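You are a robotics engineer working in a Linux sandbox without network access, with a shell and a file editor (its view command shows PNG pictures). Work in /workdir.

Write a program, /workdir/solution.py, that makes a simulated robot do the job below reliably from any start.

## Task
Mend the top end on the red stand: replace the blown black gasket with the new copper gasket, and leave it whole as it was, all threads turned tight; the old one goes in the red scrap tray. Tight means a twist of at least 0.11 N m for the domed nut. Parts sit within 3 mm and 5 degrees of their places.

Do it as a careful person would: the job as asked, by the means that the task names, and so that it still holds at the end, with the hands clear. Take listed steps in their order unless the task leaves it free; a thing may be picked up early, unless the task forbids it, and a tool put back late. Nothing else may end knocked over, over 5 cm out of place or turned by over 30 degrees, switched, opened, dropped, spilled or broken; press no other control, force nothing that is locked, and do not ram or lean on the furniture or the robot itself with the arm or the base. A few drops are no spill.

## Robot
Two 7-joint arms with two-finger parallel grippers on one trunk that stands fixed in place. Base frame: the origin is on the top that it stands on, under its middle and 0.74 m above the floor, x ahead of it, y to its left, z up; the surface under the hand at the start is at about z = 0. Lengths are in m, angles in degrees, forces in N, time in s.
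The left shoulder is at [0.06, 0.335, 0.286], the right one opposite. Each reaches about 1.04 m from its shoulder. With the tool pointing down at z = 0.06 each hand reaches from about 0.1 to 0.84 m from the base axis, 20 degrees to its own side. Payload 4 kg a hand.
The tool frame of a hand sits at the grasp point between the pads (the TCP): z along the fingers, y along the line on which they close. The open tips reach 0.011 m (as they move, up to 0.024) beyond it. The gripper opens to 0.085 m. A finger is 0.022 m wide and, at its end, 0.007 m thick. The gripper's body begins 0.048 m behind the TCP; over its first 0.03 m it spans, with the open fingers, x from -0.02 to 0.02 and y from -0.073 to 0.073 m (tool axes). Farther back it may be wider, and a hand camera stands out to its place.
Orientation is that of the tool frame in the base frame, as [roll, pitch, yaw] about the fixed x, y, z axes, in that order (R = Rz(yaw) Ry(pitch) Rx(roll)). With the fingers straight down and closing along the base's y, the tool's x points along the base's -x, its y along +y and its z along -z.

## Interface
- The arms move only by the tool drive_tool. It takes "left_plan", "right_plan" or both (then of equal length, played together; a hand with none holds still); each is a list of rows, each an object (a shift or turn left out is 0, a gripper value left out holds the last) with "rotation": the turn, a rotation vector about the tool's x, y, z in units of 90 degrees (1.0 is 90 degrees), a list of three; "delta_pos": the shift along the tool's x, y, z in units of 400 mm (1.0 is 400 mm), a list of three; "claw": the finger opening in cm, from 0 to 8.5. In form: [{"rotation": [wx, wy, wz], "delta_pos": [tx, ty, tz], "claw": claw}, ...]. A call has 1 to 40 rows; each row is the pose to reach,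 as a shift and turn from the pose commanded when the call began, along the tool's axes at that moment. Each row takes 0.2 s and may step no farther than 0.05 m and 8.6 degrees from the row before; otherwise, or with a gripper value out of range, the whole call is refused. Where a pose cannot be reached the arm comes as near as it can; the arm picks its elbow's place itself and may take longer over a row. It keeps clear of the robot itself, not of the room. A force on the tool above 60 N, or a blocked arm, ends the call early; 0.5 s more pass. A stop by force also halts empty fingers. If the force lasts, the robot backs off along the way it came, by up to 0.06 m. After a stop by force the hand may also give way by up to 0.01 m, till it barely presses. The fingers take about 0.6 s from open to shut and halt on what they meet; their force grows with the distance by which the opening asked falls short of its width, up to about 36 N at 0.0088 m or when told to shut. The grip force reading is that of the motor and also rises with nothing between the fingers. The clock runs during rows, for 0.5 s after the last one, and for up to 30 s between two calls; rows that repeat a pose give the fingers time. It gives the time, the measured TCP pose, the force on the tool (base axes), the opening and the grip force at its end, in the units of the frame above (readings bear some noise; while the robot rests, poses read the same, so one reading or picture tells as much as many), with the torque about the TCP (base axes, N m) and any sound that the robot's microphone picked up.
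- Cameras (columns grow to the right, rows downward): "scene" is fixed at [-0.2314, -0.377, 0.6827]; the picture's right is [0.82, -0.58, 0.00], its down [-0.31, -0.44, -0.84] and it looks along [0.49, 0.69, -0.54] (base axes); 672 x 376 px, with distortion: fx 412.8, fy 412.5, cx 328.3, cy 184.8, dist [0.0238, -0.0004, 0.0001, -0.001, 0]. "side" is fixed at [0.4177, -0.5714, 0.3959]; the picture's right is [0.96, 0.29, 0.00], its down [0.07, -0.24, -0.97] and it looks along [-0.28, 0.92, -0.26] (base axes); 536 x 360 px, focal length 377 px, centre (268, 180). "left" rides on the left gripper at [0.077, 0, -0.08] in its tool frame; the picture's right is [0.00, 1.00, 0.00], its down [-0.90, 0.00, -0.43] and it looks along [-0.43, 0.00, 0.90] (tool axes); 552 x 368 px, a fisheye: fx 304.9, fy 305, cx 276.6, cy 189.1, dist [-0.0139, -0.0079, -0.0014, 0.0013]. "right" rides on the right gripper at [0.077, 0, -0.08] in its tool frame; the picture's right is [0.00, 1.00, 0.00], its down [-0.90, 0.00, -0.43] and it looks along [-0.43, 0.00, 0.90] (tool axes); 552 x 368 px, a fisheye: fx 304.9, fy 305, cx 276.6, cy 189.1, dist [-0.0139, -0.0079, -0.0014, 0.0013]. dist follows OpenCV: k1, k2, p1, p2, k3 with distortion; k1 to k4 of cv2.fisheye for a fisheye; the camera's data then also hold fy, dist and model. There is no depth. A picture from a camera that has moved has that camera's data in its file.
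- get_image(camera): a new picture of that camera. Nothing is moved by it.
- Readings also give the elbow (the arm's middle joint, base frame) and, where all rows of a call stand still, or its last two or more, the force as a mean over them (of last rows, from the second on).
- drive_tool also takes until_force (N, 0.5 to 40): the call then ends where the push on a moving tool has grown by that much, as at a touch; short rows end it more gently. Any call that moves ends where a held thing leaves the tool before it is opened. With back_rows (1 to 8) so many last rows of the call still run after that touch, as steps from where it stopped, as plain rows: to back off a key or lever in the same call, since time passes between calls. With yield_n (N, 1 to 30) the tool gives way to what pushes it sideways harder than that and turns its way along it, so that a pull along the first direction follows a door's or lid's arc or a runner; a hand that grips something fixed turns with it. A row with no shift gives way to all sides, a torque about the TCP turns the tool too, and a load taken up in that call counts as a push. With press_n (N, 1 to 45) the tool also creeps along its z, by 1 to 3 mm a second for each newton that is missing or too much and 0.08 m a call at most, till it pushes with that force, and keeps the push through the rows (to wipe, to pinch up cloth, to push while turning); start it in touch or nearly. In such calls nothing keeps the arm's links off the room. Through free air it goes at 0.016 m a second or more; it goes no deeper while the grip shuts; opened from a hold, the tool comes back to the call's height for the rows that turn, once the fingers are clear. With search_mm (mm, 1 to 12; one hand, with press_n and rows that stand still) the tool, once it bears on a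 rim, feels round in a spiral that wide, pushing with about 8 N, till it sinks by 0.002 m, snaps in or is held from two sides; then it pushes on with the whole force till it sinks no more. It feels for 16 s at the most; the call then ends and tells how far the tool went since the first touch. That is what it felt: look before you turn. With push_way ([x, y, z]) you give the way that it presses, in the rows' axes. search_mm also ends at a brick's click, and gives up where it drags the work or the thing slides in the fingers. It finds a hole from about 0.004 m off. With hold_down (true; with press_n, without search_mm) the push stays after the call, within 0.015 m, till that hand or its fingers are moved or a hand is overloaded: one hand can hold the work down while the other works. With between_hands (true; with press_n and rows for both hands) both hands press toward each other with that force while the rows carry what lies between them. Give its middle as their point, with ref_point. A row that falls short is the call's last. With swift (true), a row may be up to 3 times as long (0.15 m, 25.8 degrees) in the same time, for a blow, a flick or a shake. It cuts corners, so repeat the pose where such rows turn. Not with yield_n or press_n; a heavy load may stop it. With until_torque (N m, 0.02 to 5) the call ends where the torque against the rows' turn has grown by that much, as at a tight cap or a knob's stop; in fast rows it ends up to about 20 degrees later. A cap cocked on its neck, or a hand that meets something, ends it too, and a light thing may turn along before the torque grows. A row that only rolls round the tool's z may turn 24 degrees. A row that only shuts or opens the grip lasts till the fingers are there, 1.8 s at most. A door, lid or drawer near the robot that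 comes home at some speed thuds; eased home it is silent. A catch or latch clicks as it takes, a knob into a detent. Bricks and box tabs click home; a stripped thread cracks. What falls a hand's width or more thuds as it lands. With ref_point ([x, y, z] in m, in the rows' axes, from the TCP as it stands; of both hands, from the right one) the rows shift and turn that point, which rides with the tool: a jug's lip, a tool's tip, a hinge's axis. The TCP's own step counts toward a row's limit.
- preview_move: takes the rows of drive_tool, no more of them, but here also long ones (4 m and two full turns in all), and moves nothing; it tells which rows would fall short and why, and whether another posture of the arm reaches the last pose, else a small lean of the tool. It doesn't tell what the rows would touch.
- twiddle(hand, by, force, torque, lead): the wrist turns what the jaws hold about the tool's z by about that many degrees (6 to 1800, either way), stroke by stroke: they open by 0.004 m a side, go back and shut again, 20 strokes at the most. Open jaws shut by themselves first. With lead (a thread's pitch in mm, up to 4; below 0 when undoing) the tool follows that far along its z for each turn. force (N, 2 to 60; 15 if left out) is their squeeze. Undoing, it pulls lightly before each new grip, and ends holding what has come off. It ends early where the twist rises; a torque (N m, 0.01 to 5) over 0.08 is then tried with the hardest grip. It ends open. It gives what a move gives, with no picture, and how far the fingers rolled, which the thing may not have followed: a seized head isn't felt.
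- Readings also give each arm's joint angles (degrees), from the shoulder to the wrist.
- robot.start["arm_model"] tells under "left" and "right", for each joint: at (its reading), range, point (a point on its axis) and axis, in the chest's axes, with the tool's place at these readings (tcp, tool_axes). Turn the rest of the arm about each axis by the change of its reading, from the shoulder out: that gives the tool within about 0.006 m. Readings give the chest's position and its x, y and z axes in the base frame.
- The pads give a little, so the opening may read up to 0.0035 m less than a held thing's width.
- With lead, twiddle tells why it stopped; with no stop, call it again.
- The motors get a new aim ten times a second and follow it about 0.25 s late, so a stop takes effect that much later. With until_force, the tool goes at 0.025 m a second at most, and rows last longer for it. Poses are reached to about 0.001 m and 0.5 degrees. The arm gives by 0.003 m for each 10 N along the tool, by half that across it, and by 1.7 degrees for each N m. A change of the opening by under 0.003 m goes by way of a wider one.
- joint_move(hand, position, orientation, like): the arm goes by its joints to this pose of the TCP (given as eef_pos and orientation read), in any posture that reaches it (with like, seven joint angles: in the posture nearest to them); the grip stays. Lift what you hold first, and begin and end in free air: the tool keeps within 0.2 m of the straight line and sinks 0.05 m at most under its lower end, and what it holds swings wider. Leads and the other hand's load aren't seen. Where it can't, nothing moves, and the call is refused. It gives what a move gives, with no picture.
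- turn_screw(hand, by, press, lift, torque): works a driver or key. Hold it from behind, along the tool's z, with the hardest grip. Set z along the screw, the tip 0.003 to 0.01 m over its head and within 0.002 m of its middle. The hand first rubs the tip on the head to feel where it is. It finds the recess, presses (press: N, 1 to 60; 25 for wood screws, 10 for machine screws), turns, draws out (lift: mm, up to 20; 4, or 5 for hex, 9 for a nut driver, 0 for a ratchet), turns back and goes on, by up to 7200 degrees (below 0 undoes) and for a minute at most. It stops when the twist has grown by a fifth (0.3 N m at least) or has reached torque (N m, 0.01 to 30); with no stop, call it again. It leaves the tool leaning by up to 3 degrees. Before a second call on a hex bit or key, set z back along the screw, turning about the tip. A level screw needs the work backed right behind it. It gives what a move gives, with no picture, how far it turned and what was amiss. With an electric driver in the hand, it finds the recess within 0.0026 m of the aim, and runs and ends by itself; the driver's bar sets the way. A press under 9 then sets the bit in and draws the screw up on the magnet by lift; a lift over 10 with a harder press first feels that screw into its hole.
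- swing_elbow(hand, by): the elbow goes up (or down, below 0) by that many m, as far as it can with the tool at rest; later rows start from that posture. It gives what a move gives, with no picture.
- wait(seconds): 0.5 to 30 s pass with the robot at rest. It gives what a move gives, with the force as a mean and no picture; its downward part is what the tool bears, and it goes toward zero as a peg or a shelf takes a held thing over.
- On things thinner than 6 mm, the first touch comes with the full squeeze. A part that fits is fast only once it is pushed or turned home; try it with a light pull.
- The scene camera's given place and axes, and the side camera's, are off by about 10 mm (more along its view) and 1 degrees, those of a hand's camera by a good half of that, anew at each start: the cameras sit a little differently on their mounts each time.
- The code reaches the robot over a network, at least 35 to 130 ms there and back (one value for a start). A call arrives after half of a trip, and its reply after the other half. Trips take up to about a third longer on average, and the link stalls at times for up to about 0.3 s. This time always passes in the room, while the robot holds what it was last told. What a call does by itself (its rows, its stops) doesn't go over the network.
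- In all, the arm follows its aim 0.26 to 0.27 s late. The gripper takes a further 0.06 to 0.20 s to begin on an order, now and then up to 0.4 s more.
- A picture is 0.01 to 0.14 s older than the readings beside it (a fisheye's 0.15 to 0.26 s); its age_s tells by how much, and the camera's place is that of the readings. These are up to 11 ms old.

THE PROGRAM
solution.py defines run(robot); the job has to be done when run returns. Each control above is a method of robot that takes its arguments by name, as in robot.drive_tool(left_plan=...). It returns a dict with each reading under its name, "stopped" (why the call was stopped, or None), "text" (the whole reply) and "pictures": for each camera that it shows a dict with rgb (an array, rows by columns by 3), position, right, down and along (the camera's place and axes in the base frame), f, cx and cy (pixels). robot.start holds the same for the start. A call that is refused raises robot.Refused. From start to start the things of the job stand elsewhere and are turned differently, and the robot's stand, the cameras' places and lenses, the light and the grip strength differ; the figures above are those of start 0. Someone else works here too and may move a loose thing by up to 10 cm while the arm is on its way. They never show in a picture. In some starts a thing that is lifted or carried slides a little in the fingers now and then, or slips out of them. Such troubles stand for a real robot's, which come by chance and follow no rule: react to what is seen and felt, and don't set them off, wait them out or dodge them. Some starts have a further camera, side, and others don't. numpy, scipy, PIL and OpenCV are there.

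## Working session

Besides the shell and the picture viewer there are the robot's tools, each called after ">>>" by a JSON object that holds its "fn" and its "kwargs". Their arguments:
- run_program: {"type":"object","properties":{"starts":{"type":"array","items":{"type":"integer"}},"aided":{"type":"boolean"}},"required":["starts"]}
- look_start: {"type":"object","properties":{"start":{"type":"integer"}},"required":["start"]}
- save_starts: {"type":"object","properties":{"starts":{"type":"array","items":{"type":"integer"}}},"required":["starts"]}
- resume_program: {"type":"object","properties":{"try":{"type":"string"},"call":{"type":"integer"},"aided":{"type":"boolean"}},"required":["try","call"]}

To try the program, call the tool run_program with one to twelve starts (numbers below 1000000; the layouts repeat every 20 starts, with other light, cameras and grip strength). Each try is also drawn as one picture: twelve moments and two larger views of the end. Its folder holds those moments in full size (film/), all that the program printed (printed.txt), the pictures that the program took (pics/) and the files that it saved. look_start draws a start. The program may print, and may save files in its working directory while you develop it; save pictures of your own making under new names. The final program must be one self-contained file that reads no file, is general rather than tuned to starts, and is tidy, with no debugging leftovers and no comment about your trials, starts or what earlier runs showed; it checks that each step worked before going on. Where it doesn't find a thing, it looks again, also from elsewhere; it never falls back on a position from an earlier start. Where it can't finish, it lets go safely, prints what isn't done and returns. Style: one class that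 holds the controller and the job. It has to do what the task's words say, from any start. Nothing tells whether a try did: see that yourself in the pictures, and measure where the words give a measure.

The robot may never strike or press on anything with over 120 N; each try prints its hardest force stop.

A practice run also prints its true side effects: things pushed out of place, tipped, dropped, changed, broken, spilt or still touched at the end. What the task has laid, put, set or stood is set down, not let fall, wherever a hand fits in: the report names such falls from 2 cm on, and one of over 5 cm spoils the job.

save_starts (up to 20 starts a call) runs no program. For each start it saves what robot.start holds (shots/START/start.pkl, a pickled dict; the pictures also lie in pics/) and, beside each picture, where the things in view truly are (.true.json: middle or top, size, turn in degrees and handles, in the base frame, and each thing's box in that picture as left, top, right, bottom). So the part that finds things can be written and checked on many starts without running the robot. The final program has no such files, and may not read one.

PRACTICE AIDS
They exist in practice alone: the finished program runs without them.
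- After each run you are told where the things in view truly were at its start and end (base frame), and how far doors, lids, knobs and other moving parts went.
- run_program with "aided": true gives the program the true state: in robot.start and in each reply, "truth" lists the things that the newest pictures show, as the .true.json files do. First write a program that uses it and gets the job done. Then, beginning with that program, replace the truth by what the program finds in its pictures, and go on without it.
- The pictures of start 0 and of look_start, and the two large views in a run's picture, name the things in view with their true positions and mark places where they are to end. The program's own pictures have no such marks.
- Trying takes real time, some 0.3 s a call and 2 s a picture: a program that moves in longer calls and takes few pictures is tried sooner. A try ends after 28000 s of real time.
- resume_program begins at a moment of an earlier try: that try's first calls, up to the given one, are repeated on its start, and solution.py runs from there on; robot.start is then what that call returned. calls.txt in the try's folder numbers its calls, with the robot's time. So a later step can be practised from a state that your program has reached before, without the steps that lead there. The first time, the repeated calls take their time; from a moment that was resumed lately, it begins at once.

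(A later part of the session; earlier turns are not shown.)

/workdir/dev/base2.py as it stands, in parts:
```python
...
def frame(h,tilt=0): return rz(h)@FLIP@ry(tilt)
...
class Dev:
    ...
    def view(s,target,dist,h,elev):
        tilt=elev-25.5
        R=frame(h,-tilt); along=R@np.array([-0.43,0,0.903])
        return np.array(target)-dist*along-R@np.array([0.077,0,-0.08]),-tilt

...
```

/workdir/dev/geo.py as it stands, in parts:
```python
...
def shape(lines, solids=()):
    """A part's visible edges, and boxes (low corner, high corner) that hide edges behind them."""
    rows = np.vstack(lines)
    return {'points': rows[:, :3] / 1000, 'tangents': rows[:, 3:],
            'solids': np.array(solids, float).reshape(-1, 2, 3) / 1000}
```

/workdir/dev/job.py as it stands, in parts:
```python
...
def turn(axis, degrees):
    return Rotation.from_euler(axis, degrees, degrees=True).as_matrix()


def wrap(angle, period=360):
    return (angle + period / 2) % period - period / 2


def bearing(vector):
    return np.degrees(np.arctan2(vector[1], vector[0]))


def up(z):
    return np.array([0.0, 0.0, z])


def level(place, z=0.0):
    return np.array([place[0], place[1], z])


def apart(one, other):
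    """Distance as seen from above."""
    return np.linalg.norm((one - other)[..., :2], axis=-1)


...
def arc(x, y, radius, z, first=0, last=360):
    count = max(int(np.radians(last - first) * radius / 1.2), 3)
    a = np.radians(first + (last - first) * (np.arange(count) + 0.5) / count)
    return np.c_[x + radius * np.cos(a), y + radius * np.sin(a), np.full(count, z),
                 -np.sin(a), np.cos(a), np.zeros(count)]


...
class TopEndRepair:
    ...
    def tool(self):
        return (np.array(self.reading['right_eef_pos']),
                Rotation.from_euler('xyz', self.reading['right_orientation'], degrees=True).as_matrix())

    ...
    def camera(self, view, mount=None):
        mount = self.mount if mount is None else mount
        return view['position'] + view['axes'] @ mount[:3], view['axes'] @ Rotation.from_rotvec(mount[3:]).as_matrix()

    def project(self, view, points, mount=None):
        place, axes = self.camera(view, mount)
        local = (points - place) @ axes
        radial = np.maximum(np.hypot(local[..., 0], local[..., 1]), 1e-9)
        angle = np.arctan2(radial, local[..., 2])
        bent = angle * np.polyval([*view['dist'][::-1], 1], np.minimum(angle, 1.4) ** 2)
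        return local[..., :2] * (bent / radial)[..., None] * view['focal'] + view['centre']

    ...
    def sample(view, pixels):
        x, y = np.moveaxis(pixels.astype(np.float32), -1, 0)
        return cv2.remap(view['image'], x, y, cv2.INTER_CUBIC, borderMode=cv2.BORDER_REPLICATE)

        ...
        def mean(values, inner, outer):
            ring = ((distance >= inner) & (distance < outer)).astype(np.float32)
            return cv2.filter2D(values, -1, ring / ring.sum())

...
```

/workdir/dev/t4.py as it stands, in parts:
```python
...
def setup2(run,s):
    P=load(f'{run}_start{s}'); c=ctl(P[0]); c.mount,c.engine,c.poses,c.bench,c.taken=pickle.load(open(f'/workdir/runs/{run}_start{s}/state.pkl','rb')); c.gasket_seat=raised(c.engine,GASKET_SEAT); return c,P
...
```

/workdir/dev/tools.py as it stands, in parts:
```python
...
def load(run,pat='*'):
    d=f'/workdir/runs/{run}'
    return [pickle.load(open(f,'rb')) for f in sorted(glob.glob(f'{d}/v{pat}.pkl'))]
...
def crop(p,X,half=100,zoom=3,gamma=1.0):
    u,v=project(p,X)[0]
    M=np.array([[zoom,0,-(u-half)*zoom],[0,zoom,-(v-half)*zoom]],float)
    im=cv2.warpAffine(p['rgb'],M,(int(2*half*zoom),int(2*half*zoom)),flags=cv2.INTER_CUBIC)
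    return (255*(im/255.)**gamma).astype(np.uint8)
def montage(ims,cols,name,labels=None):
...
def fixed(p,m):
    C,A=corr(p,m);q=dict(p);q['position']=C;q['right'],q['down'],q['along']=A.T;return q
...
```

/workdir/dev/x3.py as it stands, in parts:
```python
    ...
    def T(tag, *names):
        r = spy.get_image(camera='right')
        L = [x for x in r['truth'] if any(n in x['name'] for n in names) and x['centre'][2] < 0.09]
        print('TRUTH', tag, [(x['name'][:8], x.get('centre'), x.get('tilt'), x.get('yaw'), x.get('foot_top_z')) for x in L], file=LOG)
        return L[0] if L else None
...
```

```bash
cd /workdir/dev; for s in 108 105 107 103 100 111; do echo == $s; grep -E "^(TRUTH|SPOT|AXIS|NOREACH|STILL)" ../runs/019_start$s/log.txt | grep -vE "TRUTH (high|close)" | sed -E "s/[' ]//g" | cut -c1-110 | head -44; done
```

```text
== 108
SPOT([-45.6,209.4,20.0]150.00065)-0.004163163475077673[0.00543597]
TRUTHlaid[(domednu,[-0.058,0.211,0.007],98,52.0,[-0.006,0.02])]
AXIS330.0
TRUTHover[(domednu,[-0.058,0.211,0.007],98,52.0,[-0.006,0.02])]
TRUTHinhand[(domednu,[-0.058,0.21,0.048],99,43.0,[0.035,0.061])]
SPOT([440.4,-3.6,20.0]-0.00065)-0.02431864295642388[-0.013]
TRUTHdown[(domednu,[0.457,-0.003,0.011],16,147.0,[-0.001,0.023])]
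TRUTHletgo[(domednu,[0.454,-0.002,0.009],0,148.0,[0.0,0.018])]
TRUTHstood[(domednu,[0.454,-0.002,0.009],0,148.0,[0.0,0.018])]
TRUTHstanding[(domednu,[0.454,-0.002,0.009],0,148.0,[0.0,0.018])]
SPOT([-45.6,209.4,20.0]150.00065)-0.004163163475077673[0.00543597]
TRUTHlaid[(domednu,[0.454,-0.002,0.009],0,148.0,[0.0,0.018])]
AXIS330.0
TRUTHstanding[(domednu,[0.454,-0.002,0.009],0,148.0,[0.0,0.018])]
SPOT([-45.6,209.4,20.0]150.00065)-0.004163163475077673[0.00543597]
TRUTHlaid[(domednu,[-0.057,0.211,0.007],98,-95.0,[-0.006,0.02])]
AXIS330.0
TRUTHover[(domednu,[-0.057,0.211,0.007],98,-95.0,[-0.006,0.02])]
TRUTHinhand[(domednu,[-0.058,0.212,0.048],98,-109.0,[0.034,0.061])]
SPOT([-99.6,296.4,20.0]135.00058)-0.023201249771188932[-0.0143691]
TRUTHdown[(domednu,[-0.11,0.308,0.012],25,-8.0,[-0.002,0.025])]
TRUTHletgo[(domednu,[-0.106,0.304,0.009],0,-10.0,[0.0,0.018])]
== 105
SPOT([465.0,-22.1,20.0]15.00065)-0.01433576567612371[-0.0049055]
TRUTHlaid[(domednu,[0.475,-0.015,0.007],98,-82.0,[-0.006,0.02])]
AXIS195.0
SPOT([36.0,169.9,20.0]135.00060)-0.014270575949311751[-0.00695968]
TRUTHtrywide600.070[(newcopp,[0.044,0.161,0.001],0,-45.0,[0.0,0.002])]
TRUTHlifted[(newcopp,[0.044,0.161,0.001],0,-45.0,[0.0,0.002])]
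TRUTHtrywide600.0680[(newcopp,[0.044,0.161,0.001],0,-45.0,[0.0,0.002])]
TRUTHlifted[(newcopp,[0.044,0.161,0.001],0,-45.0,[0.0,0.002])]
TRUTHtrywide600.0660.001[(newcopp,[0.044,0.161,0.001],0,-45.0,[0.0,0.002])]
TRUTHlifted[(newcopp,[0.044,0.161,0.001],0,-45.0,[0.0,0.002])]
TRUTHtrywide400.0690.0005[(newcopp,[0.044,0.161,0.001],0,-45.0,[0.0,0.002])]
TRUTHlifted[(newcopp,[0.044,0.16,0.021],0,-45.0,[0.02,0.022])]
TRUTHtrywide700.0690.0005[(newcopp,[0.044,0.161,0.001],0,-45.0,[0.0,0.002])]
TRUTHlifted[(newcopp,[0.044,0.161,0.001],0,-45.0,[0.0,0.002])]
TRUTHtrybore00.0210.0005[(newcopp,[0.044,0.161,0.001],0,-45.0,[0.0,0.002])]
TRUTHlifted[(newcopp,[0.044,0.161,0.001],0,-45.0,[0.0,0.002])]
TRUTHtrybore00.0240.002[(newcopp,[0.044,0.161,0.001],0,-45.0,[0.0,0.002])]
TRUTHlifted[(newcopp,[0.044,0.161,0.001],0,-45.0,[0.0,0.002])]
TRUTHtrywide00.0690.004[(newcopp,[0.044,0.161,0.001],0,-45.0,[0.0,0.002])]
TRUTHlifted[(newcopp,[0.044,0.161,0.001],0,-45.0,[0.0,0.002])]
TRUTHtrywide150.0690.001[(newcopp,[0.044,0.161,0.001],0,-45.0,[0.0,0.002])]
TRUTHlifted[(newcopp,[0.044,0.161,0.019],0,-45.0,[0.019,0.02])]
TRUTHtrytab600.020.0005[(newcopp,[0.044,0.161,0.001],0,-45.0,[0.0,0.002])]
TRUTHlifted[(newcopp,[0.045,0.161,0.02],0,-46.0,[0.019,0.021])]
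TRUTHtrytab300.020.0005[(newcopp,[0.044,0.16,0.001],0,-45.0,[0.0,0.002])]
TRUTHlifted[(newcopp,[0.044,0.16,0.001],0,-46.0,[0.0,0.002])]
== 107
SPOT([96.8,123.4,20.0]135.00065)-0.007689620680638802[0.00138724]
TRUTHlaid[(domednu,[0.084,0.129,0.007],98,37.0,[-0.006,0.02])]
AXIS315.0
TRUTHover[(domednu,[0.084,0.129,0.007],98,37.0,[-0.006,0.02])]
TRUTHinhand[(domednu,[0.085,0.13,0.047],99,30.0,[0.034,0.06])]
SPOT([96.8,123.4,20.0]135.00065)-0.007689620680638802[0.00138724]
TRUTHdown[(domednu,[0.085,0.136,0.011],19,-78.0,[-0.001,0.023])]
TRUTHletgo[(domednu,[0.088,0.134,0.009],0,-77.0,[0.0,0.018])]
TRUTHstood[(domednu,[0.088,0.134,0.009],0,-77.0,[0.0,0.018])]
TRUTHstanding[(domednu,[0.088,0.134,0.009],0,-77.0,[0.0,0.018])]
SPOT([96.8,123.4,20.0]135.00065)-0.007689620680638802[0.00138724]
TRUTHlaid[(domednu,[0.082,0.124,0.007],99,86.0,[-0.006,0.02])]
AXIS315.0
NOREACH
SPOT([132.8,174.4,20.0]105.00060)0.010560139962911781[0.01668387]
TRUTHtrywide600.070[(newcopp,[0.135,0.164,0.001],0,-75.0,[0.0,0.002])]
TRUTHlifted[(newcopp,[0.135,0.163,0.02],0,-75.0,[0.019,0.021])]
TRUTHtrywide600.0680[(newcopp,[0.135,0.163,0.001],0,-75.0,[0.0,0.002])]
TRUTHlifted[(newcopp,[0.133,0.162,0.001],0,-75.0,[0.0,0.002])]
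TRUTHtrywide600.0660.001[(newcopp,[0.133,0.163,0.001],0,-75.0,[0.0,0.002])]
TRUTHlifted[(newcopp,[0.132,0.164,0.019],0,-75.0,[0.019,0.02])]
TRUTHtrywide400.0690.0005[(newcopp,[0.133,0.164,0.001],0,-75.0,[0.0,0.002])]
TRUTHlifted[(newcopp,[0.133,0.164,0.02],0,-75.0,[0.019,0.021])]
TRUTHtrywide700.0690.0005[(newcopp,[0.132,0.164,0.001],0,-75.0,[0.0,0.002])]
TRUTHlifted[(newcopp,[0.132,0.164,0.001],0,-75.0,[0.0,0.002])]
TRUTHtrybore00.0210.0005[(newcopp,[0.132,0.164,0.001],0,-75.0,[0.0,0.002])]
TRUTHlifted[(newcopp,[0.132,0.164,0.001],0,-75.0,[0.0,0.002])]
TRUTHtrybore00.0240.002[(newcopp,[0.132,0.164,0.001],0,-75.0,[0.0,0.002])]
TRUTHlifted[(newcopp,[0.132,0.164,0.001],0,-75.0,[0.0,0.002])]
TRUTHtrywide00.0690.004[(newcopp,[0.132,0.165,0.001],0,-75.0,[0.0,0.002])]
TRUTHlifted[(newcopp,[0.132,0.165,0.001],0,-75.0,[0.0,0.002])]
TRUTHtrywide150.0690.001[(newcopp,[0.132,0.165,0.001],0,-75.0,[0.0,0.002])]
TRUTHlifted[(newcopp,[0.133,0.164,0.02],0,-75.0,[0.019,0.021])]
TRUTHtrytab600.020.0005[(newcopp,[0.133,0.164,0.001],0,-75.0,[0.0,0.002])]
TRUTHlifted[(newcopp,[0.133,0.163,0.02],0,-74.0,[0.019,0.021])]
TRUTHtrytab300.020.0005[(newcopp,[0.133,0.162,0.001],0,-74.0,[0.0,0.002])]
TRUTHlifted[(newcopp,[0.135,0.162,0.013],11,-75.0,[0.0,0.025])]
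== 103
SPOT([471.5,-134.6,20.0]-0.00065)-0.0028511256531516126[0.00576147]
TRUTHlaid[(domednu,[0.482,-0.13,0.007],98,-100.0,[-0.006,0.02])]
AXIS180.0
== 100
SPOT([19.9,183.7,20.0]135.00065)-0.017993295855369337[-0.01061272]
TRUTHlaid[(domednu,[0.009,0.188,0.007],98,29.0,[-0.006,0.02])]
AXIS315.0
TRUTHover[(domednu,[0.009,0.188,0.007],98,29.0,[-0.006,0.02])]
TRUTHinhand[(domednu,[0.009,0.188,0.048],98,36.0,[0.035,0.061])]
SPOT([-118.1,372.7,20.0]90.00065)-0.024351198935423254[-0.016]
TRUTHdown[(domednu,[-0.119,0.389,0.011],19,-127.0,[-0.001,0.023])]
TRUTHletgo[(domednu,[-0.119,0.385,0.009],0,-126.0,[0.0,0.018])]
SPOT([307.9,162.7,20.0]60.00060)-0.012419930586873767[-0.00949179]
TRUTHtrywide600.070[(newcopp,[0.304,0.153,0.001],0,-120.0,[0.0,0.002])]
TRUTHlifted[(newcopp,[0.304,0.153,0.001],0,-120.0,[0.0,0.002])]
TRUTHtrywide600.0680[(newcopp,[0.304,0.153,0.001],0,-120.0,[0.0,0.002])]
TRUTHlifted[(newcopp,[0.304,0.153,0.001],0,-120.0,[0.0,0.002])]
TRUTHtrywide600.0660.001[(newcopp,[0.304,0.153,0.001],0,-120.0,[0.0,0.002])]
TRUTHlifted[(newcopp,[0.304,0.153,0.001],0,-120.0,[0.0,0.002])]
TRUTHtrywide400.0690.0005[(newcopp,[0.304,0.153,0.001],0,-120.0,[0.0,0.002])]
TRUTHlifted[(newcopp,[0.304,0.153,0.001],0,-120.0,[0.0,0.002])]
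TRUTHtrywide700.0690.0005[(newcopp,[0.304,0.153,0.001],0,-120.0,[0.0,0.002])]
TRUTHlifted[(newcopp,[0.304,0.153,0.001],0,-120.0,[0.0,0.002])]
TRUTHtrybore00.0210.0005[(newcopp,[0.304,0.153,0.001],0,-120.0,[0.0,0.002])]
TRUTHlifted[(newcopp,[0.304,0.153,0.001],0,-120.0,[0.0,0.002])]
TRUTHtrybore00.0240.002[(newcopp,[0.304,0.153,0.001],0,-120.0,[0.0,0.002])]
TRUTHlifted[(newcopp,[0.305,0.153,0.001],0,-121.0,[0.0,0.002])]
TRUTHtrywide00.0690.004[(newcopp,[0.305,0.153,0.001],0,-121.0,[0.0,0.002])]
TRUTHlifted[(newcopp,[0.305,0.153,0.001],0,-121.0,[0.0,0.002])]
TRUTHtrywide150.0690.001[(newcopp,[0.305,0.153,0.001],0,-121.0,[0.0,0.002])]
TRUTHlifted[(newcopp,[0.305,0.153,0.021],0,-121.0,[0.02,0.022])]
TRUTHtrytab600.020.0005[(newcopp,[0.304,0.153,0.001],0,-121.0,[0.0,0.002])]
TRUTHlifted[(newcopp,[0.304,0.153,0.001],0,-121.0,[0.0,0.002])]
TRUTHtrytab300.020.0005[(newcopp,[0.304,0.153,0.001],0,-121.0,[0.0,0.002])]
TRUTHlifted[(newcopp,[0.303,0.151,0.012],10,-121.0,[0.0,0.024])]
== 111
SPOT([132.3,167.0,20.0]105.00065)0.010595491758567284[0.01599235]
TRUTHlaid[(domednu,[0.124,0.178,0.007],98,4.0,[-0.006,0.02])]
AXIS285.0
TRUTHover[(domednu,[0.124,0.178,0.007],98,4.0,[-0.006,0.02])]
TRUTHinhand[(domednu,[0.124,0.178,0.048],99,3.0,[0.035,0.061])]
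SPOT([132.3,167.0,20.0]105.00065)0.010595491758567284[0.01599235]
TRUTHdown[(domednu,[0.128,0.184,0.011],19,-106.0,[-0.001,0.023])]
TRUTHletgo[(domednu,[0.129,0.18,0.009],0,-105.0,[0.0,0.018])]
TRUTHstood[(domednu,[0.129,0.18,0.009],0,-105.0,[0.0,0.018])]
TRUTHstanding[(domednu,[0.129,0.18,0.009],0,-105.0,[0.0,0.018])]
SPOT([132.3,167.0,20.0]105.00065)0.010595491758567284[0.01599235]
TRUTHlaid[(domednu,[0.13,0.18,0.007],99,-178.0,[-0.006,0.02])]
AXIS285.0
NOREACH
SPOT([132.3,167.0,20.0]105.00060)0.010595491758567284[0.01599235]
TRUTHtrywide600.070[(newcopp,[0.135,0.156,0.012],10,-76.0,[0.0,0.024])]
TRUTHlifted[(newcopp,[0.134,0.157,0.032],10,-76.0,[0.02,0.044])]
TRUTHtrywide600.0680[(newcopp,[0.134,0.156,0.012],10,-76.0,[0.0,0.024])]
TRUTHlifted[(newcopp,[0.133,0.156,0.033],10,-76.0,[0.02,0.045])]
TRUTHtrywide600.0660.001[(newcopp,[0.133,0.155,0.012],10,-76.0,[-0.001,0.025])]
TRUTHlifted[(newcopp,[0.133,0.155,0.031],10,-76.0,[0.018,0.045])]
TRUTHtrywide400.0690.0005[(newcopp,[0.133,0.156,0.012],10,-76.0,[-0.001,0.025])]
TRUTHlifted[(newcopp,[0.133,0.155,0.032],10,-76.0,[0.019,0.045])]
TRUTHtrywide700.0690.0005[(newcopp,[0.133,0.156,0.012],10,-76.0,[-0.001,0.025])]
TRUTHlifted[(newcopp,[0.133,0.156,0.032],11,-76.0,[0.019,0.046])]
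TRUTHtrybore00.0210.0005[(newcopp,[0.133,0.156,0.012],10,-76.0,[-0.001,0.025])]
TRUTHlifted[(newcopp,[0.133,0.157,0.012],10,-77.0,[0.0,0.024])]
TRUTHtrybore00.0240.002[(newcopp,[0.132,0.156,0.012],10,-76.0,[0.0,0.024])]
TRUTHlifted[(newcopp,[0.132,0.156,0.029],11,-76.0,[0.017,0.042])]
TRUTHtrywide00.0690.004[(newcopp,[0.131,0.156,0.012],11,-75.0,[-0.002,0.026])]
TRUTHlifted[(newcopp,[0.132,0.156,0.028],11,-75.0,[0.014,0.043])]
TRUTHtrywide150.0690.001[(newcopp,[0.131,0.156,0.012],11,-75.0,[-0.002,0.026])]
TRUTHlifted[(newcopp,[0.131,0.155,0.031],10,-75.0,[0.018,0.045])]
TRUTHtrytab600.020.0005[(newcopp,[0.132,0.155,0.012],10,-75.0,[0.0,0.024])]
TRUTHlifted[(newcopp,[0.132,0.155,0.031],10,-76.0,[0.019,0.043])]
TRUTHtrytab300.020.0005[(newcopp,[0.132,0.155,0.012],10,-76.0,[0.0,0.024])]
TRUTHlifted[(newcopp,[0.133,0.155,0.027],5,-76.0,[0.021,0.034])]
```

```bash
cd /workdir/dev; for s in 105 107 100; do echo == $s; sed -n '/TRUTH try wide 60 0.07 /,$p' ../runs/019_start$s/log.txt | awk '/^TRUTH try/{printf "\n%s %s %s %s:", $3,$4,$5,$6; n=0} /^tip z/{printf " tip%s", $3} /^#.* grip/{ if(n++==0) {printf " | %s %s %s %s", $5, $7, $9, $10}} /^TRUTH lifted/{printf " -> %s", $7; split(last,a," "); printf " %s %s", a[8], a[9]} /^#/{last=$0}' | cut -c1-190; echo; done
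```

```text
== 105

wide 60 0.07 0: tip[39.3,166.6,11.5] | [44.7,160.2,29.3] F[-0.5,0.3,-0.3] o70.6 g0.2 tip[38.7,166.2,11.7] -> 0.001], o70.6 g0.0
wide 60 0.068 0: tip[38.4,166.2,11.2] | [43.6,161.3,30.0] F[-0.2,0.3,0.3] o68.5 g0.1 tip[37.2,167.7,12.1] -> 0.001], o68.5 g0.1
wide 60 0.066 0.001: tip[38.8,166.2,10.9] | [43.9,161.2,28.2] F[0.3,0.5,0.0] o66.3 g0.0 tip[37.2,167.9,10.0] -> 0.001], o66.3 g0.0
wide 40 0.069 0.0005: tip[39.8,166.5,0.1] | [39.2,165.3,19.5] F[0.1,-0.2,0.3] o71.2 g4.4 tip[37.9,166.6,0.2] -> 0.021], o71.2 g4.5
wide 70 0.069 0.0005: tip[39.2,165.6,29.9] | [45.5,157.7,45.3] F[-0.5,0.3,0.4] o69.9 g0.0 tip[37.3,165.9,29.4] -> 0.001], o69.9 g0.1
bore 0 0.021 0.0005: tip[37.5,168.8,0.2] | [37.3,169.2,24.1] F[0.3,-0.4,3.2] o21.0 g0.1 tip[37.3,169.2,0.2] -> 0.001], o21.0 g0.0
bore 0 0.024 0.002: tip[36.7,167.5,0.2] | [36.9,167.6,25.4] F[0.6,0.1,2.7] o23.9 g0.0 tip[36.9,167.6,1.6] -> 0.001], o23.9 g0.0
wide 0 0.069 0.004: tip[38.8,165.5,-0.1] | [39.0,166.5,16.2] F[-0.3,-1.5,8.5] o70.3 g4.2 tip[39.0,166.5,-0.0] -> 0.001], o69.2 g0.0
wide 15 0.069 0.001: tip[39.1,165.2,-0.3] | [34.2,172.3,18.3] F[-0.1,-0.4,4.5] o71.5 g3.9 tip[38.8,167.7,0.1] -> 0.019], o71.5 g3.5
tab 60 0.02 0.0005: tip[74.3,130.2,-0.1] | [85.6,118.8,21.7] F[-0.7,-1.1,2.3] o21.7 g3.8 tip[74.9,129.5,0.2] -> 0.02], o21.7 g4.4
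tab 30 0.02 0.0005: tip[76.2,130.1,0.3] | [76.1,128.2,27.3] F[0.2,0.7,-0.1] o20.2 g0.4 tip[74.4,129.9,1.1] -> 0.001], o20.2 g0.0

== 107

wide 60 0.07 0: tip[132.2,171.7,-0.3] | [133.8,164.5,18.1] F[-0.8,-0.8,0.7] o71.1 g1.8 tip[131.6,172.6,0.6] -> 0.02], o71.1 g1.6
wide 60 0.068 0: tip[133.6,169.0,0.1] | [135.6,161.9,19.2] F[-0.5,0.8,2.5] o67.5 g0.6 tip[133.2,170.8,1.2] -> 0.001], o68.4 g0.0
wide 60 0.066 0.001: tip[131.1,172.0,-0.1] | [133.1,164.5,17.7] F[-0.4,0.6,3.7] o71.2 g27.5 tip[130.9,172.6,0.2] -> 0.019], o71.2 g26.6
wide 40 0.069 0.0005: tip[131.3,170.6,-0.1] | [131.6,169.3,19.4] F[0.7,-0.5,1.2] o71.1 g6.2 tip[131.1,171.1,0.1] -> 0.02], o71.1 g6.6
wide 70 0.069 0.0005: tip[131.4,170.8,5.9] | [133.1,162.1,21.1] F[0.3,0.5,1.0] o69.7 g0.1 tip[130.1,173.4,5.1] -> 0.001], o69.7 g0.1
bore 0 0.021 0.0005: tip[129.0,174.4,0.3] | [129.4,175.6,24.6] F[0.6,-0.5,3.3] o20.2 g0.1 tip[129.4,175.6,0.6] -> 0.001], o20.9 g0.1
bore 0 0.024 0.002: tip[128.9,173.9,0.2] | [129.4,174.5,25.2] F[0.6,0.2,1.7] o23.5 g0.1 tip[129.4,174.5,1.4] -> 0.001], o23.5 g0.1
wide 0 0.069 0.004: tip[129.9,172.3,-0.3] | [130.3,174.1,18.0] F[0.7,-1.4,10.7] o67.1 g4.0 tip[130.3,174.1,0.9] -> 0.001], o69.2 g0.0
wide 15 0.069 0.001: tip[130.9,171.6,-0.4] | [129.1,178.6,18.3] F[-0.1,-0.1,3.4] o71.0 g5.8 tip[130.8,172.3,-0.0] -> 0.02], o71.0 g5.3
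tab 60 0.02 0.0005: tip[145.9,122.0,0.1] | [149.3,107.6,21.7] F[0.4,0.2,3.4] o21.5 g8.8 tip[145.4,122.3,0.2] -> 0.02], o21.5 g8.8
tab 30 0.02 0.0005: tip[145.4,120.0,0.2] | [146.1,117.3,26.4] F[-1.5,-0.3,1.7] o21.6 g2.7 tip[145.4,119.6,0.2] -> 0.013], o21.6 g7.1

== 100

wide 60 0.07 0: tip[307.3,158.4,25.0] | [303.9,152.6,41.7] F[-0.2,-0.1,-0.2] o70.3 g0.0 tip[308.2,160.0,24.1] -> 0.001], o70.3 g0.0
wide 60 0.068 0: tip[307.7,159.1,29.6] | [304.3,153.0,48.2] F[-0.1,0.3,-0.2] o67.9 g0.0 tip[308.9,160.9,30.2] -> 0.001], o67.9 g0.1
wide 60 0.066 0.001: tip[307.6,158.8,27.1] | [304.5,153.6,44.7] F[-1.0,-1.0,0.6] o66.8 g0.1 tip[309.2,161.8,26.6] -> 0.001], o66.8 g0.1
wide 40 0.069 0.0005: tip[307.8,159.3,29.3] | [306.6,158.0,49.1] F[-0.8,-0.4,-0.1] o69.6 g0.0 tip[307.7,159.9,29.4] -> 0.001], o69.6 g0.0
wide 70 0.069 0.0005: tip[307.7,159.2,30.2] | [302.9,151.7,45.6] F[0.9,0.5,0.0] o69.5 g0.0 tip[308.8,161.8,29.6] -> 0.001], o69.5 g0.0
bore 0 0.021 0.0005: tip[308.5,162.8,0.3] | [309.5,162.2,24.2] F[0.0,-0.4,0.2] o21.0 g0.2 tip[309.5,162.2,0.3] -> 0.001], o21.0 g0.0
bore 0 0.024 0.002: tip[310.0,161.9,0.3] | [310.1,162.4,25.1] F[0.1,0.5,1.5] o23.4 g0.1 tip[310.1,162.4,1.3] -> 0.001], o23.4 g0.0
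wide 0 0.069 0.004: tip[308.9,158.9,-0.1] | [308.6,159.8,16.9] F[1.4,-1.5,8.0] o70.1 g3.2 tip[308.6,159.8,0.6] -> 0.001], o68.5 g0.1
wide 15 0.069 0.001: tip[309.0,157.5,-0.0] | [312.1,164.8,18.4] F[-0.7,0.6,2.1] o71.1 g4.7 tip[308.8,159.2,0.1] -> 0.021], o71.1 g5.0
tab 60 0.02 0.0005: tip[283.4,117.4,3.3] | [275.7,104.6,24.6] F[0.1,0.0,2.5] o19.6 g0.0 tip[283.6,117.7,3.1] -> 0.001], o19.6 g0.0
tab 30 0.02 0.0005: tip[281.2,115.4,0.2] | [280.1,113.7,26.4] F[0.1,-0.4,0.1] o21.4 g3.9 tip[281.4,115.8,0.2] -> 0.012], o21.4 g4.2
```

```bash
cd /workdir/dev; cat > t12.py <<'E'
from t4 import *
import re
D=[]
for s in (108,105,107,103,100,111):
    c,P=setup2('019',s); axis=None; pic=None
    for line in open(f'/workdir/runs/019_start{s}/log.txt'):
        if 'PIC' in line: pic=int(line.split()[1])
        if line.startswith('AXIS'): axis=float(line.split()[1])
        m=re.match(r'TRUTH (laid|close|over|standing|stood)',line)
        if m:
            p=P[pic]; n=[x for x in p['truth'] if 'domed' in x['name'] and x['centre'][2]<0.02]
            if n and apart(np.array(n[0]['centre']),np.array(p['right_eef_pos']))<0.03: D.append([s,pic,level(n[0]['centre']),n[0]['tilt'],axis,m.group(1)])
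for k,d in enumerate(D):
    if d[5]=='laid': d[4]=D[k+1][4] if k+1<len(D) and D[k+1][0]==d[0] else d[4]
pickle.dump(D,open('N19.pkl','wb')); ims=[];lab=[];last=None
for s,i,n,t,a,tag in D:
    if s!=last: c,P=setup2('019',s); last=s
    v=view(c,P[i]); h=bearing(c.tool()[1][:,1])+90
    ims.append(crop(fixed(P[i],c.mount),n+up(0.009),36,2.3,1)); lab.append(f'{s}.{i} '+(f'{wrap(a-h):.0f}' if t>50 else 'up'))
print(len(ims)); montage(ims,9,'a',lab)
E
python t12.py
```

```text
Traceback (most recent call last):
  File "/workdir/dev/t12.py", line 19, in <module>
    ims.append(crop(fixed(P[i],c.mount),n+up(0.009),36,2.3,1)); lab.append(f'{s}.{i} '+(f'{wrap(a-h):.0f}' if t>50 else 'up'))
                                                                                                ~^~
TypeError: unsupported operand type(s) for -: 'NoneType' and 'float'
```

```bash
cd /workdir/dev; sed -i "s/    if d\[5\]=='laid': d\[4\]=.*/    if d[5]=='laid': d[4]=bearing(Rotation.from_euler('xyz',load(f'019_start{d[0]}',f'{d[1]:03d}')[0]['right_orientation'],degrees=True).as_matrix()[:,1])+270/" t12.py; python t12.py
```

```text
34
```

View /workdir/pics/a.png

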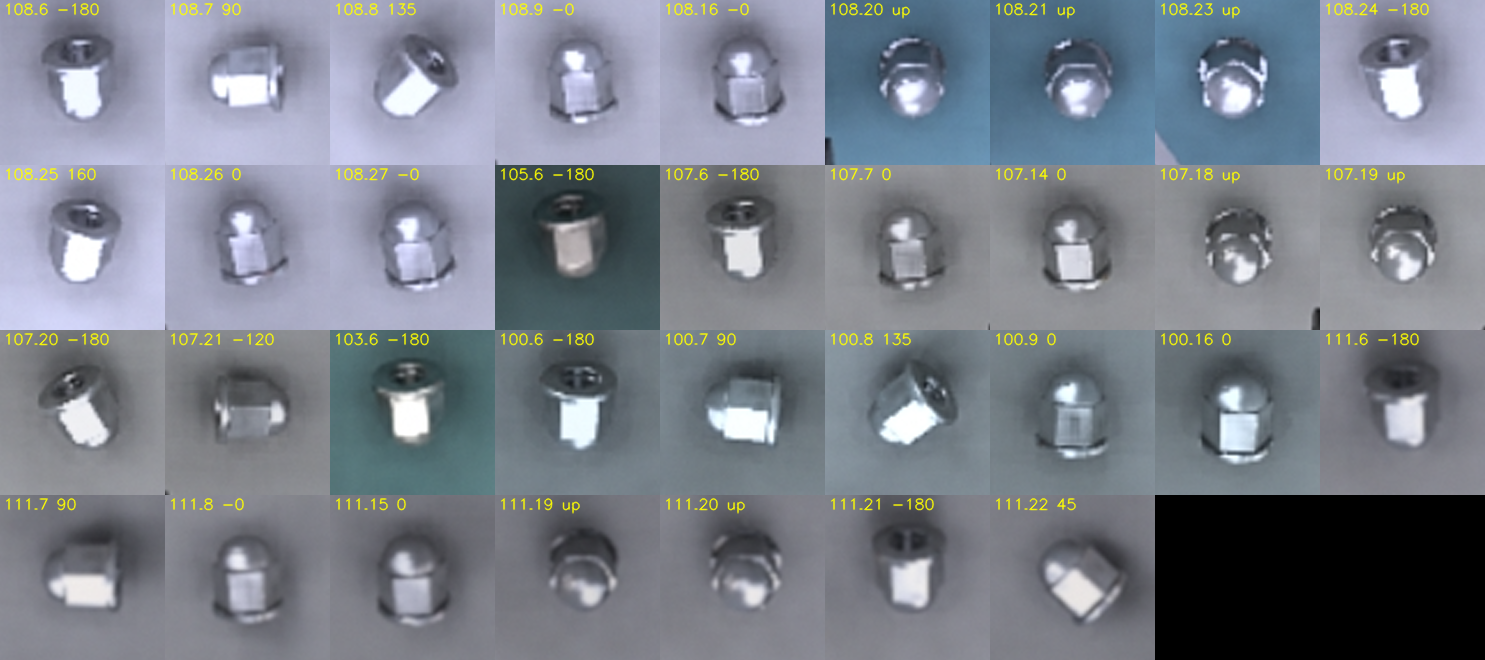

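```bash
cd /workdir/dev; cat > t13.py <<'E'
from t4 import *
PAR=dict(R=7.6,H=3.3,DR=6.2,DZ=2.8,FZ=-8.3,eps=0.05,blur=0.7,hole=3.8)
def nut_lines(toward):
    """The edges that a nut shows toward that side, about its middle."""
    q=PAR
    side = np.cross([0, 0, 1], toward); side /= np.linalg.norm(side)
    dome = (arc(0, 0, q['DR'], 0).reshape(-1, 3) @ np.array([side, np.cross(toward, side), toward])).reshape(-1, 6) + [0, 0, q['DZ'], 0, 0, 0]
    flanks = np.array([[*(side * s * q['R'] + up(z)), 0, 0, 1] for s in (-1, 1) for z in np.arange(-6.5, 3, 1.2 / np.hypot(*toward[:2]))])
    foot, shoulder, hole = arc(0, 0, 8.5, q['FZ']), arc(0, 0, q['R'], q['H']), arc(0, 0, q['hole'], -9)
    near = lambda ring: ring[ring[:, :3] @ level(toward) > 0]
    return np.vstack([dome[dome[:, 2] > q['H']-0.6], flanks, near(shoulder)] + ([near(foot)] if toward[2] > 0 else [foot, hole]))
POSTURES=[np.eye(3)]+[turn('z',a)@turn('y',98) for a in range(0,360,15)]
def see_nut(self, view, near, radius=0.012, cell=0.0006, all=False):
    image=np.log(view['image'].clip(0)+0.1)
    doubled = ((np.gradient(image, axis=1) + 1j * np.gradient(image, axis=0)) ** 2).mean(2)
    field = doubled / (np.abs(doubled) + PAR['eps'] ** 2)
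    field = {'image': cv2.GaussianBlur(np.dstack([field.real, field.imag]).astype(np.float32), (0, 0), PAR['blur'])}
    grid = np.arange(-radius, radius+1e-9, cell); shifts=np.array([(x,y,0) for x in grid for y in grid])
    toward = self.camera(view)[0]-near; toward/=np.linalg.norm(toward); out=[]
    for axes in POSTURES:
        middle=near+up(0.009 if axes[2,2]>0.5 else 0.0072)
        lines=nut_lines(toward@axes); points=middle+lines[:,:3]@axes.T/1000
        pixels=self.project(view,points); along=self.project(view,points+1e-4*lines[:,3:]@axes.T)-pixels
        way=-(along[:,0]+1j*along[:,1])**2; w=np.sqrt(np.abs(way)); way/=np.abs(way); w/=w.sum()
        moved=self.project(view,middle+shifts)-self.project(view,middle)
        f=self.sample(field,pixels+moved[:,None]); score=(f[...,0]*way.real+f[...,1]*way.imag)@w
        out.append((score.max(),near+shifts[score.argmax()],axes,pixels+moved[score.argmax()]))
    return out if all else max(out,key=lambda o:o[0])
def data():
    D=[]
    for s,i,n,t,a,tag in pickle.load(open('N19.pkl','rb')): D.append(('019',s,i,n,a if t>50 else None))
    for s,i,n in pickle.load(open('N14.pkl','rb')): D.append(('014',s,i,n,None))
    for s in (100,102,103,105,106,107,108,109,111,112,116,117):
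        for i,p in enumerate(load(f'018_start{s}')):
            if p['tag'].endswith(('park_nut','fetch_nut','find_nut')) and p['truth'] and p['right_eef_pos'][2]<0.1:
                t=np.array(p['right_eef_pos']); nuts=[x for x in p['truth'] if 'domed' in x['name'] and apart(np.array(x['centre']),t)<0.008 and x['centre'][2]<0.02]
                if nuts and nuts[0]['tilt']<5: D.append(('018',s,i,level(nuts[0]['centre']),None))
    out=[];last=None
    for r,s,i,n,a in D:
        if (r,s)!=last: c,P=setup2(r,s); last=(r,s)
        v=view(c,P[i]); v['truth']=None; out.append((r,s,i,n,a,c.mount,v,bearing(c.tool()[1][:,1])+90))
    return out
if __name__=='__main__':
    if not os.path.exists('/tmp/NV.pkl'): pickle.dump(data(),open('/tmp/NV.pkl','wb'))
    D=pickle.load(open('/tmp/NV.pkl','rb')); c,P=setup2('019',108)
    for a in sys.argv[1:]: k,x=a.split('='); PAR[k]=float(x)
    E=[];L=[];ims=[];lab=[];t=time.time()
    for r,s,i,n,a,m,v,h in D:
        c.mount=m; o=see_nut(c,v,n,0.008,all=True); lie=max(o[1:],key=lambda o:o[0]); b=max(o,key=lambda o:o[0])
        if a is None: E.append([o[0][0],lie[0],o[0][0]-lie[0],*((o[0][1]-n)@turn('z',h))[:2]*1e3])
        else: L.append([lie[0],o[0][0],lie[0]-o[0][0],*((lie[1]-n)@turn('z',a))[:2]*1e3,wrap(bearing(lie[2][:,2])-a)])
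        if (a is not None or len(ims)<45 and i%3==0):
            u,w=c.project(v,n+up(0.009)); M=np.array([[2.3,0,-(u-36)*2.3],[0,2.3,-(w-36)*2.3]]); im=cv2.warpAffine(v['rgb'],M,(165,165),flags=cv2.INTER_CUBIC)
            for p in b[3]: im[tuple(np.rint(M@[*p,1]).astype(int).clip(0,164)[::-1])]=(255,0,0)
            ims.append(im); lab.append(f'{s}.{i} {o[0][0]:.2f} {lie[0]:.2f}')
    print((time.time()-t)/len(D))
    for name,X in(('up',E),('lying',L)):
        X=np.array(X); print(name,len(X),'mean',X.mean(0).round(2),'sd',X.std(0).round(2),'min',X.min(0).round(2),'max',X.max(0).round(2))
    montage(ims[:45],9,'a',lab)
E
python t13.py
```

```text
0.08494696476880242
up 143 mean [ 0.41  0.34  0.07  0.18 -0.09] sd [0.09 0.06 0.05 0.98 0.93] min [ 0.22  0.23 -0.09 -2.8  -2.26] max [0.62 0.46 0.17 2.6  3.2 ]
lying 27 mean [  0.36   0.28   0.08  -0.99  -0.91 -37.21] sd [5.000e-02 4.000e-02 5.000e-02 2.030e+00 1.860e+00 9.658e+01] min [ 2.50e-01  2.10e-01  1.00e-02 -5.28e+00 -4.89e+00 -1.80e+02] max [5.100e-01 3.500e-01 1.600e-01 2.390e+00 1.840e+00 1.652e+02]
```

View /workdir/pics/a.png

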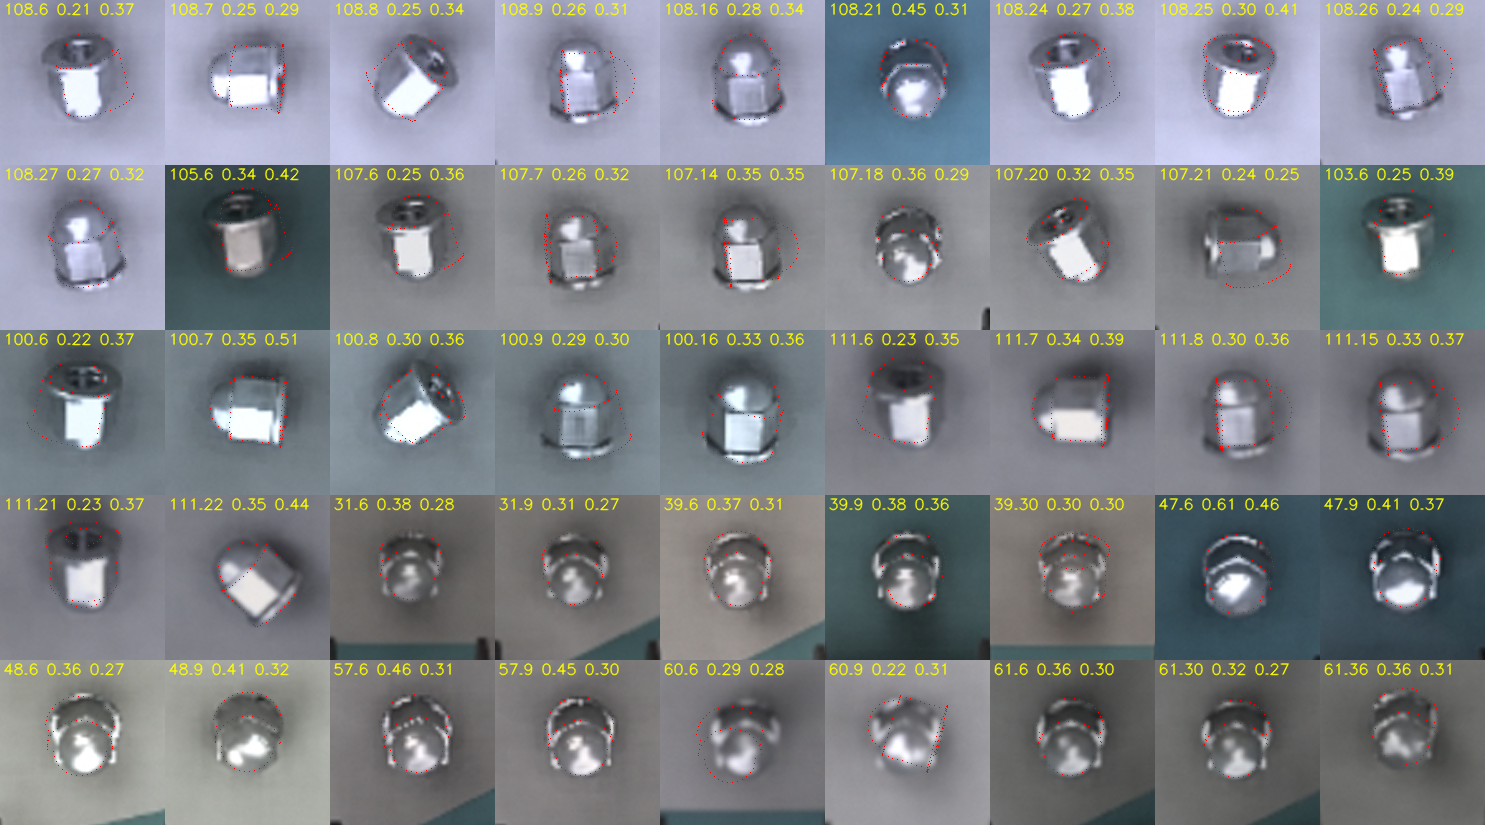

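```bash
cd /workdir/dev; cat > t14.py <<'E'
from t4 import *
PAR=dict(H=12.3,DR=6.2,DZ=11.8,FH=1.5,hole=3.6,pw=8,blur=1.0,off=0.1,n=26,sh=4,mode=0,FR=8.5)
def nut_relief(frame, size):
    q=PAR
    steps = np.arange(-size, size + 1) * 0.5
    u, v, w = np.meshgrid(steps, steps, np.arange(-13, 13, 0.25), sparse=True)
    x, y, z = (np.float32(a * u + b * v) + np.float32(c * w) for a, b, c in frame)
    r, z = np.hypot(x, y), z + 9
    hexagon = np.maximum(np.abs(x), np.abs(x) / 2 + np.abs(y) * 0.866) < 7
    solid = (z > 0) & ((z < q['FH']) & (r < q['FR']) | (z < q['H']) & hexagon | (np.hypot(r, z - q['DZ']) < q['DR'])) & ((r > q['hole']) | (z > 10))
    return solid.any(2), np.where(solid.any(2), solid.argmax(2) * 0.25, 16)
POSTURES=[turn('z',a) for a in (0,15,30,45)]+[turn('z',a)@turn('y',98) for a in range(0,360,15)]
def see_nut(self, view, near, radius=0.012, all=False):
    q=PAR; n=int(q['n'])
    middle=near+up(0.008); along=middle-self.camera(view)[0]; along/=np.linalg.norm(along)
    side=np.cross(along,self.camera(view)[1][:,1]); side/=-np.linalg.norm(side); frame=np.array([side,np.cross(along,side),along]).T
    m=n+int(radius/0.0005); grid=np.arange(-m,m+1)*0.0005
    image=np.log(self.sample(view,self.project(view,middle+grid[None,:,None]*frame[:,0]+grid[:,None,None]*frame[:,1])).clip(0)+q['off'])
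    if q['mode']!=3: image=image.mean(2,keepdims=True)
    disc=np.hypot(*np.mgrid[-n:n+1,-n:n+1])<=n; one=np.float32(disc/np.sqrt(disc.sum()))
    cc=lambda im,t: sum(cv2.matchTemplate(np.ascontiguousarray(im[...,k]),np.float32(t),cv2.TM_CCORR)**2 for k in range(im.shape[2]))
    total=cv2.matchTemplate((image**2).sum(2),np.float32(disc),cv2.TM_CCORR)-cc(image,one)
    out=[]
    for axes in POSTURES:
        mask,depth=nut_relief(axes.T@frame,n)
        gy,gx=np.gradient(cv2.GaussianBlur(depth,(0,0),0.6),0.5); normal=np.dstack([gx,gy,-np.ones_like(gx)]); normal/=np.linalg.norm(normal,axis=2,keepdims=True)
        rise=(normal@frame[2]).clip(0); half=frame[2]+[0,0,-1]; half/=np.linalg.norm(half); spec=(normal@half).clip(0)
        B=[mask*b for b in ([1.,rise,spec**q['pw']] if q['mode'] in(0,3) else [1.,rise,spec**q['pw'],normal[...,0],normal[...,1]] if q['mode']==1 else [1.,spec**q['pw']])]
        B=[cv2.GaussianBlur(b,(0,0),q['blur']) for b in B]+[cv2.GaussianBlur(1.*mask,(0,0),q['sh'])]
        Q=np.linalg.qr(np.array([one.ravel()]+[(b*disc).ravel() for b in B]).T)[0].T.reshape(-1,2*n+1,2*n+1)
        expl=sum(cc(image,b) for b in Q[1:]); score=expl/(total+disc.sum()*0.03**2)
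        r,cl=np.unravel_index(score.argmax(),score.shape)
        p=middle+frame[:,:2]@(np.array([cl,r])-(m-n))*0.0005; p=p+along*((near[2]+(0.009 if axes[2,2]>0.5 else 0.0072))-p[2])/along[2]
        win=image[r:r+2*n+1,cl:cl+2*n+1,0]; rec=sum(b*(b*win).sum() for b in Q)
        out.append((score.max(),level(p),axes,np.hstack([win,np.where(disc,rec,win)])))
    return out if all else max(out,key=lambda o:o[0])
if __name__=='__main__':
  D=pickle.load(open('/tmp/NV.pkl','rb')); c,P=setup2('019',108); D=[d for k,d in enumerate(D) if d[4] is not None or k%3==0]; P0=dict(PAR)
  for arg in sys.argv[1:] or ['pw=8']:
    PAR.update(P0)
    for a in arg.split(','): k,x=a.split('='); PAR[k]=float(x)
    E=[];L=[];ims=[];lab=[];t=time.time()
    for r,s,i,n,a,m,v,h in D:
        c.mount=m; o=see_nut(c,v,n,0.008,all=True); lie=max(o[4:],key=lambda o:o[0]); st=max(o[:4],key=lambda o:o[0]); b=max(o,key=lambda o:o[0])
        if a is None: E.append([st[0],lie[0],st[0]-lie[0],*((st[1]-n)@turn('z',h))[:2]*1e3])
        else: L.append([lie[0],st[0],lie[0]-st[0],*((lie[1]-n)@turn('z',a))[:2]*1e3,wrap(bearing(lie[2][:,2])-a)])
        ims.append(cv2.resize(((np.exp(b[3])-PAR['off'])*140).clip(0,255).astype(np.uint8),None,fx=2,fy=2,interpolation=cv2.INTER_CUBIC)); lab.append(f'{s}.{i} {st[0]:.2f} {lie[0]:.2f}')
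    print(arg,round((time.time()-t)/len(D),2))
    for name,X in(('up',E),('lying',L)):
        X=np.array(X); print(' ',name,len(X),'mean',X.mean(0).round(2),'sd',X.std(0).round(2),'min',X.min(0).round(2),'wrong',(X[:,2]<0).sum(),(abs(X[:,-1])>30).sum())
    montage(ims[:56],7,'a',lab)
E
python t14.py mode=1 mode=2 mode=3 mode=0
```

```text
mode=1 0.29
  up 47 mean [ 0.61  0.64 -0.03  1.07 -0.12] sd [0.08 0.09 0.04 1.55 0.76] min [ 0.45  0.46 -0.13 -1.18 -2.06] wrong 36 0
  lying 27 mean [ 0.73  0.52  0.2   0.57 -0.01  2.79] sd [ 0.07  0.07  0.06  2.26  0.87 23.1 ] min [   0.56    0.37    0.11   -2.39   -2.   -105.  ] wrong 0 1
mode=2 0.26
  up 47 mean [ 0.37  0.6  -0.23  0.85 -0.95] sd [0.08 0.11 0.08 6.06 2.33] min [ 0.22  0.35 -0.37 -8.58 -8.09] wrong 46 0
  lying 27 mean [ 0.6   0.34  0.26  0.02  0.6  -8.33] sd [7.00e-02 6.00e-02 8.00e-02 3.73e+00 1.62e+00 8.93e+01] min [ 5.100e-01  2.200e-01  8.000e-02 -1.016e+01 -9.900e-01 -1.800e+02] wrong 0 9
mode=3 0.4
  up 47 mean [ 0.54  0.62 -0.07  1.36 -0.28] sd [0.09 0.11 0.06 2.35 1.03] min [ 0.38  0.39 -0.2  -1.18 -2.45] wrong 40 0
  lying 27 mean [0.7  0.45 0.26 0.73 0.02 1.12] sd [ 0.08  0.06  0.06  1.93  0.58 33.87] min [ 5.400e-01  3.500e-01  1.500e-01 -1.840e+00 -1.270e+00 -1.649e+02] wrong 0 1
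mode=0 0.29
  up 47 mean [ 0.54  0.61 -0.08  1.37 -0.28] sd [0.09 0.11 0.06 2.35 1.05] min [ 0.38  0.38 -0.2  -1.18 -2.45] wrong 40 0
  lying 27 mean [0.7  0.44 0.25 0.73 0.02 1.12] sd [ 0.09  0.06  0.06  1.93  0.58 33.87] min [ 5.300e-01  3.500e-01  1.400e-01 -1.840e+00 -1.270e+00 -1.649e+02] wrong 0 1
```

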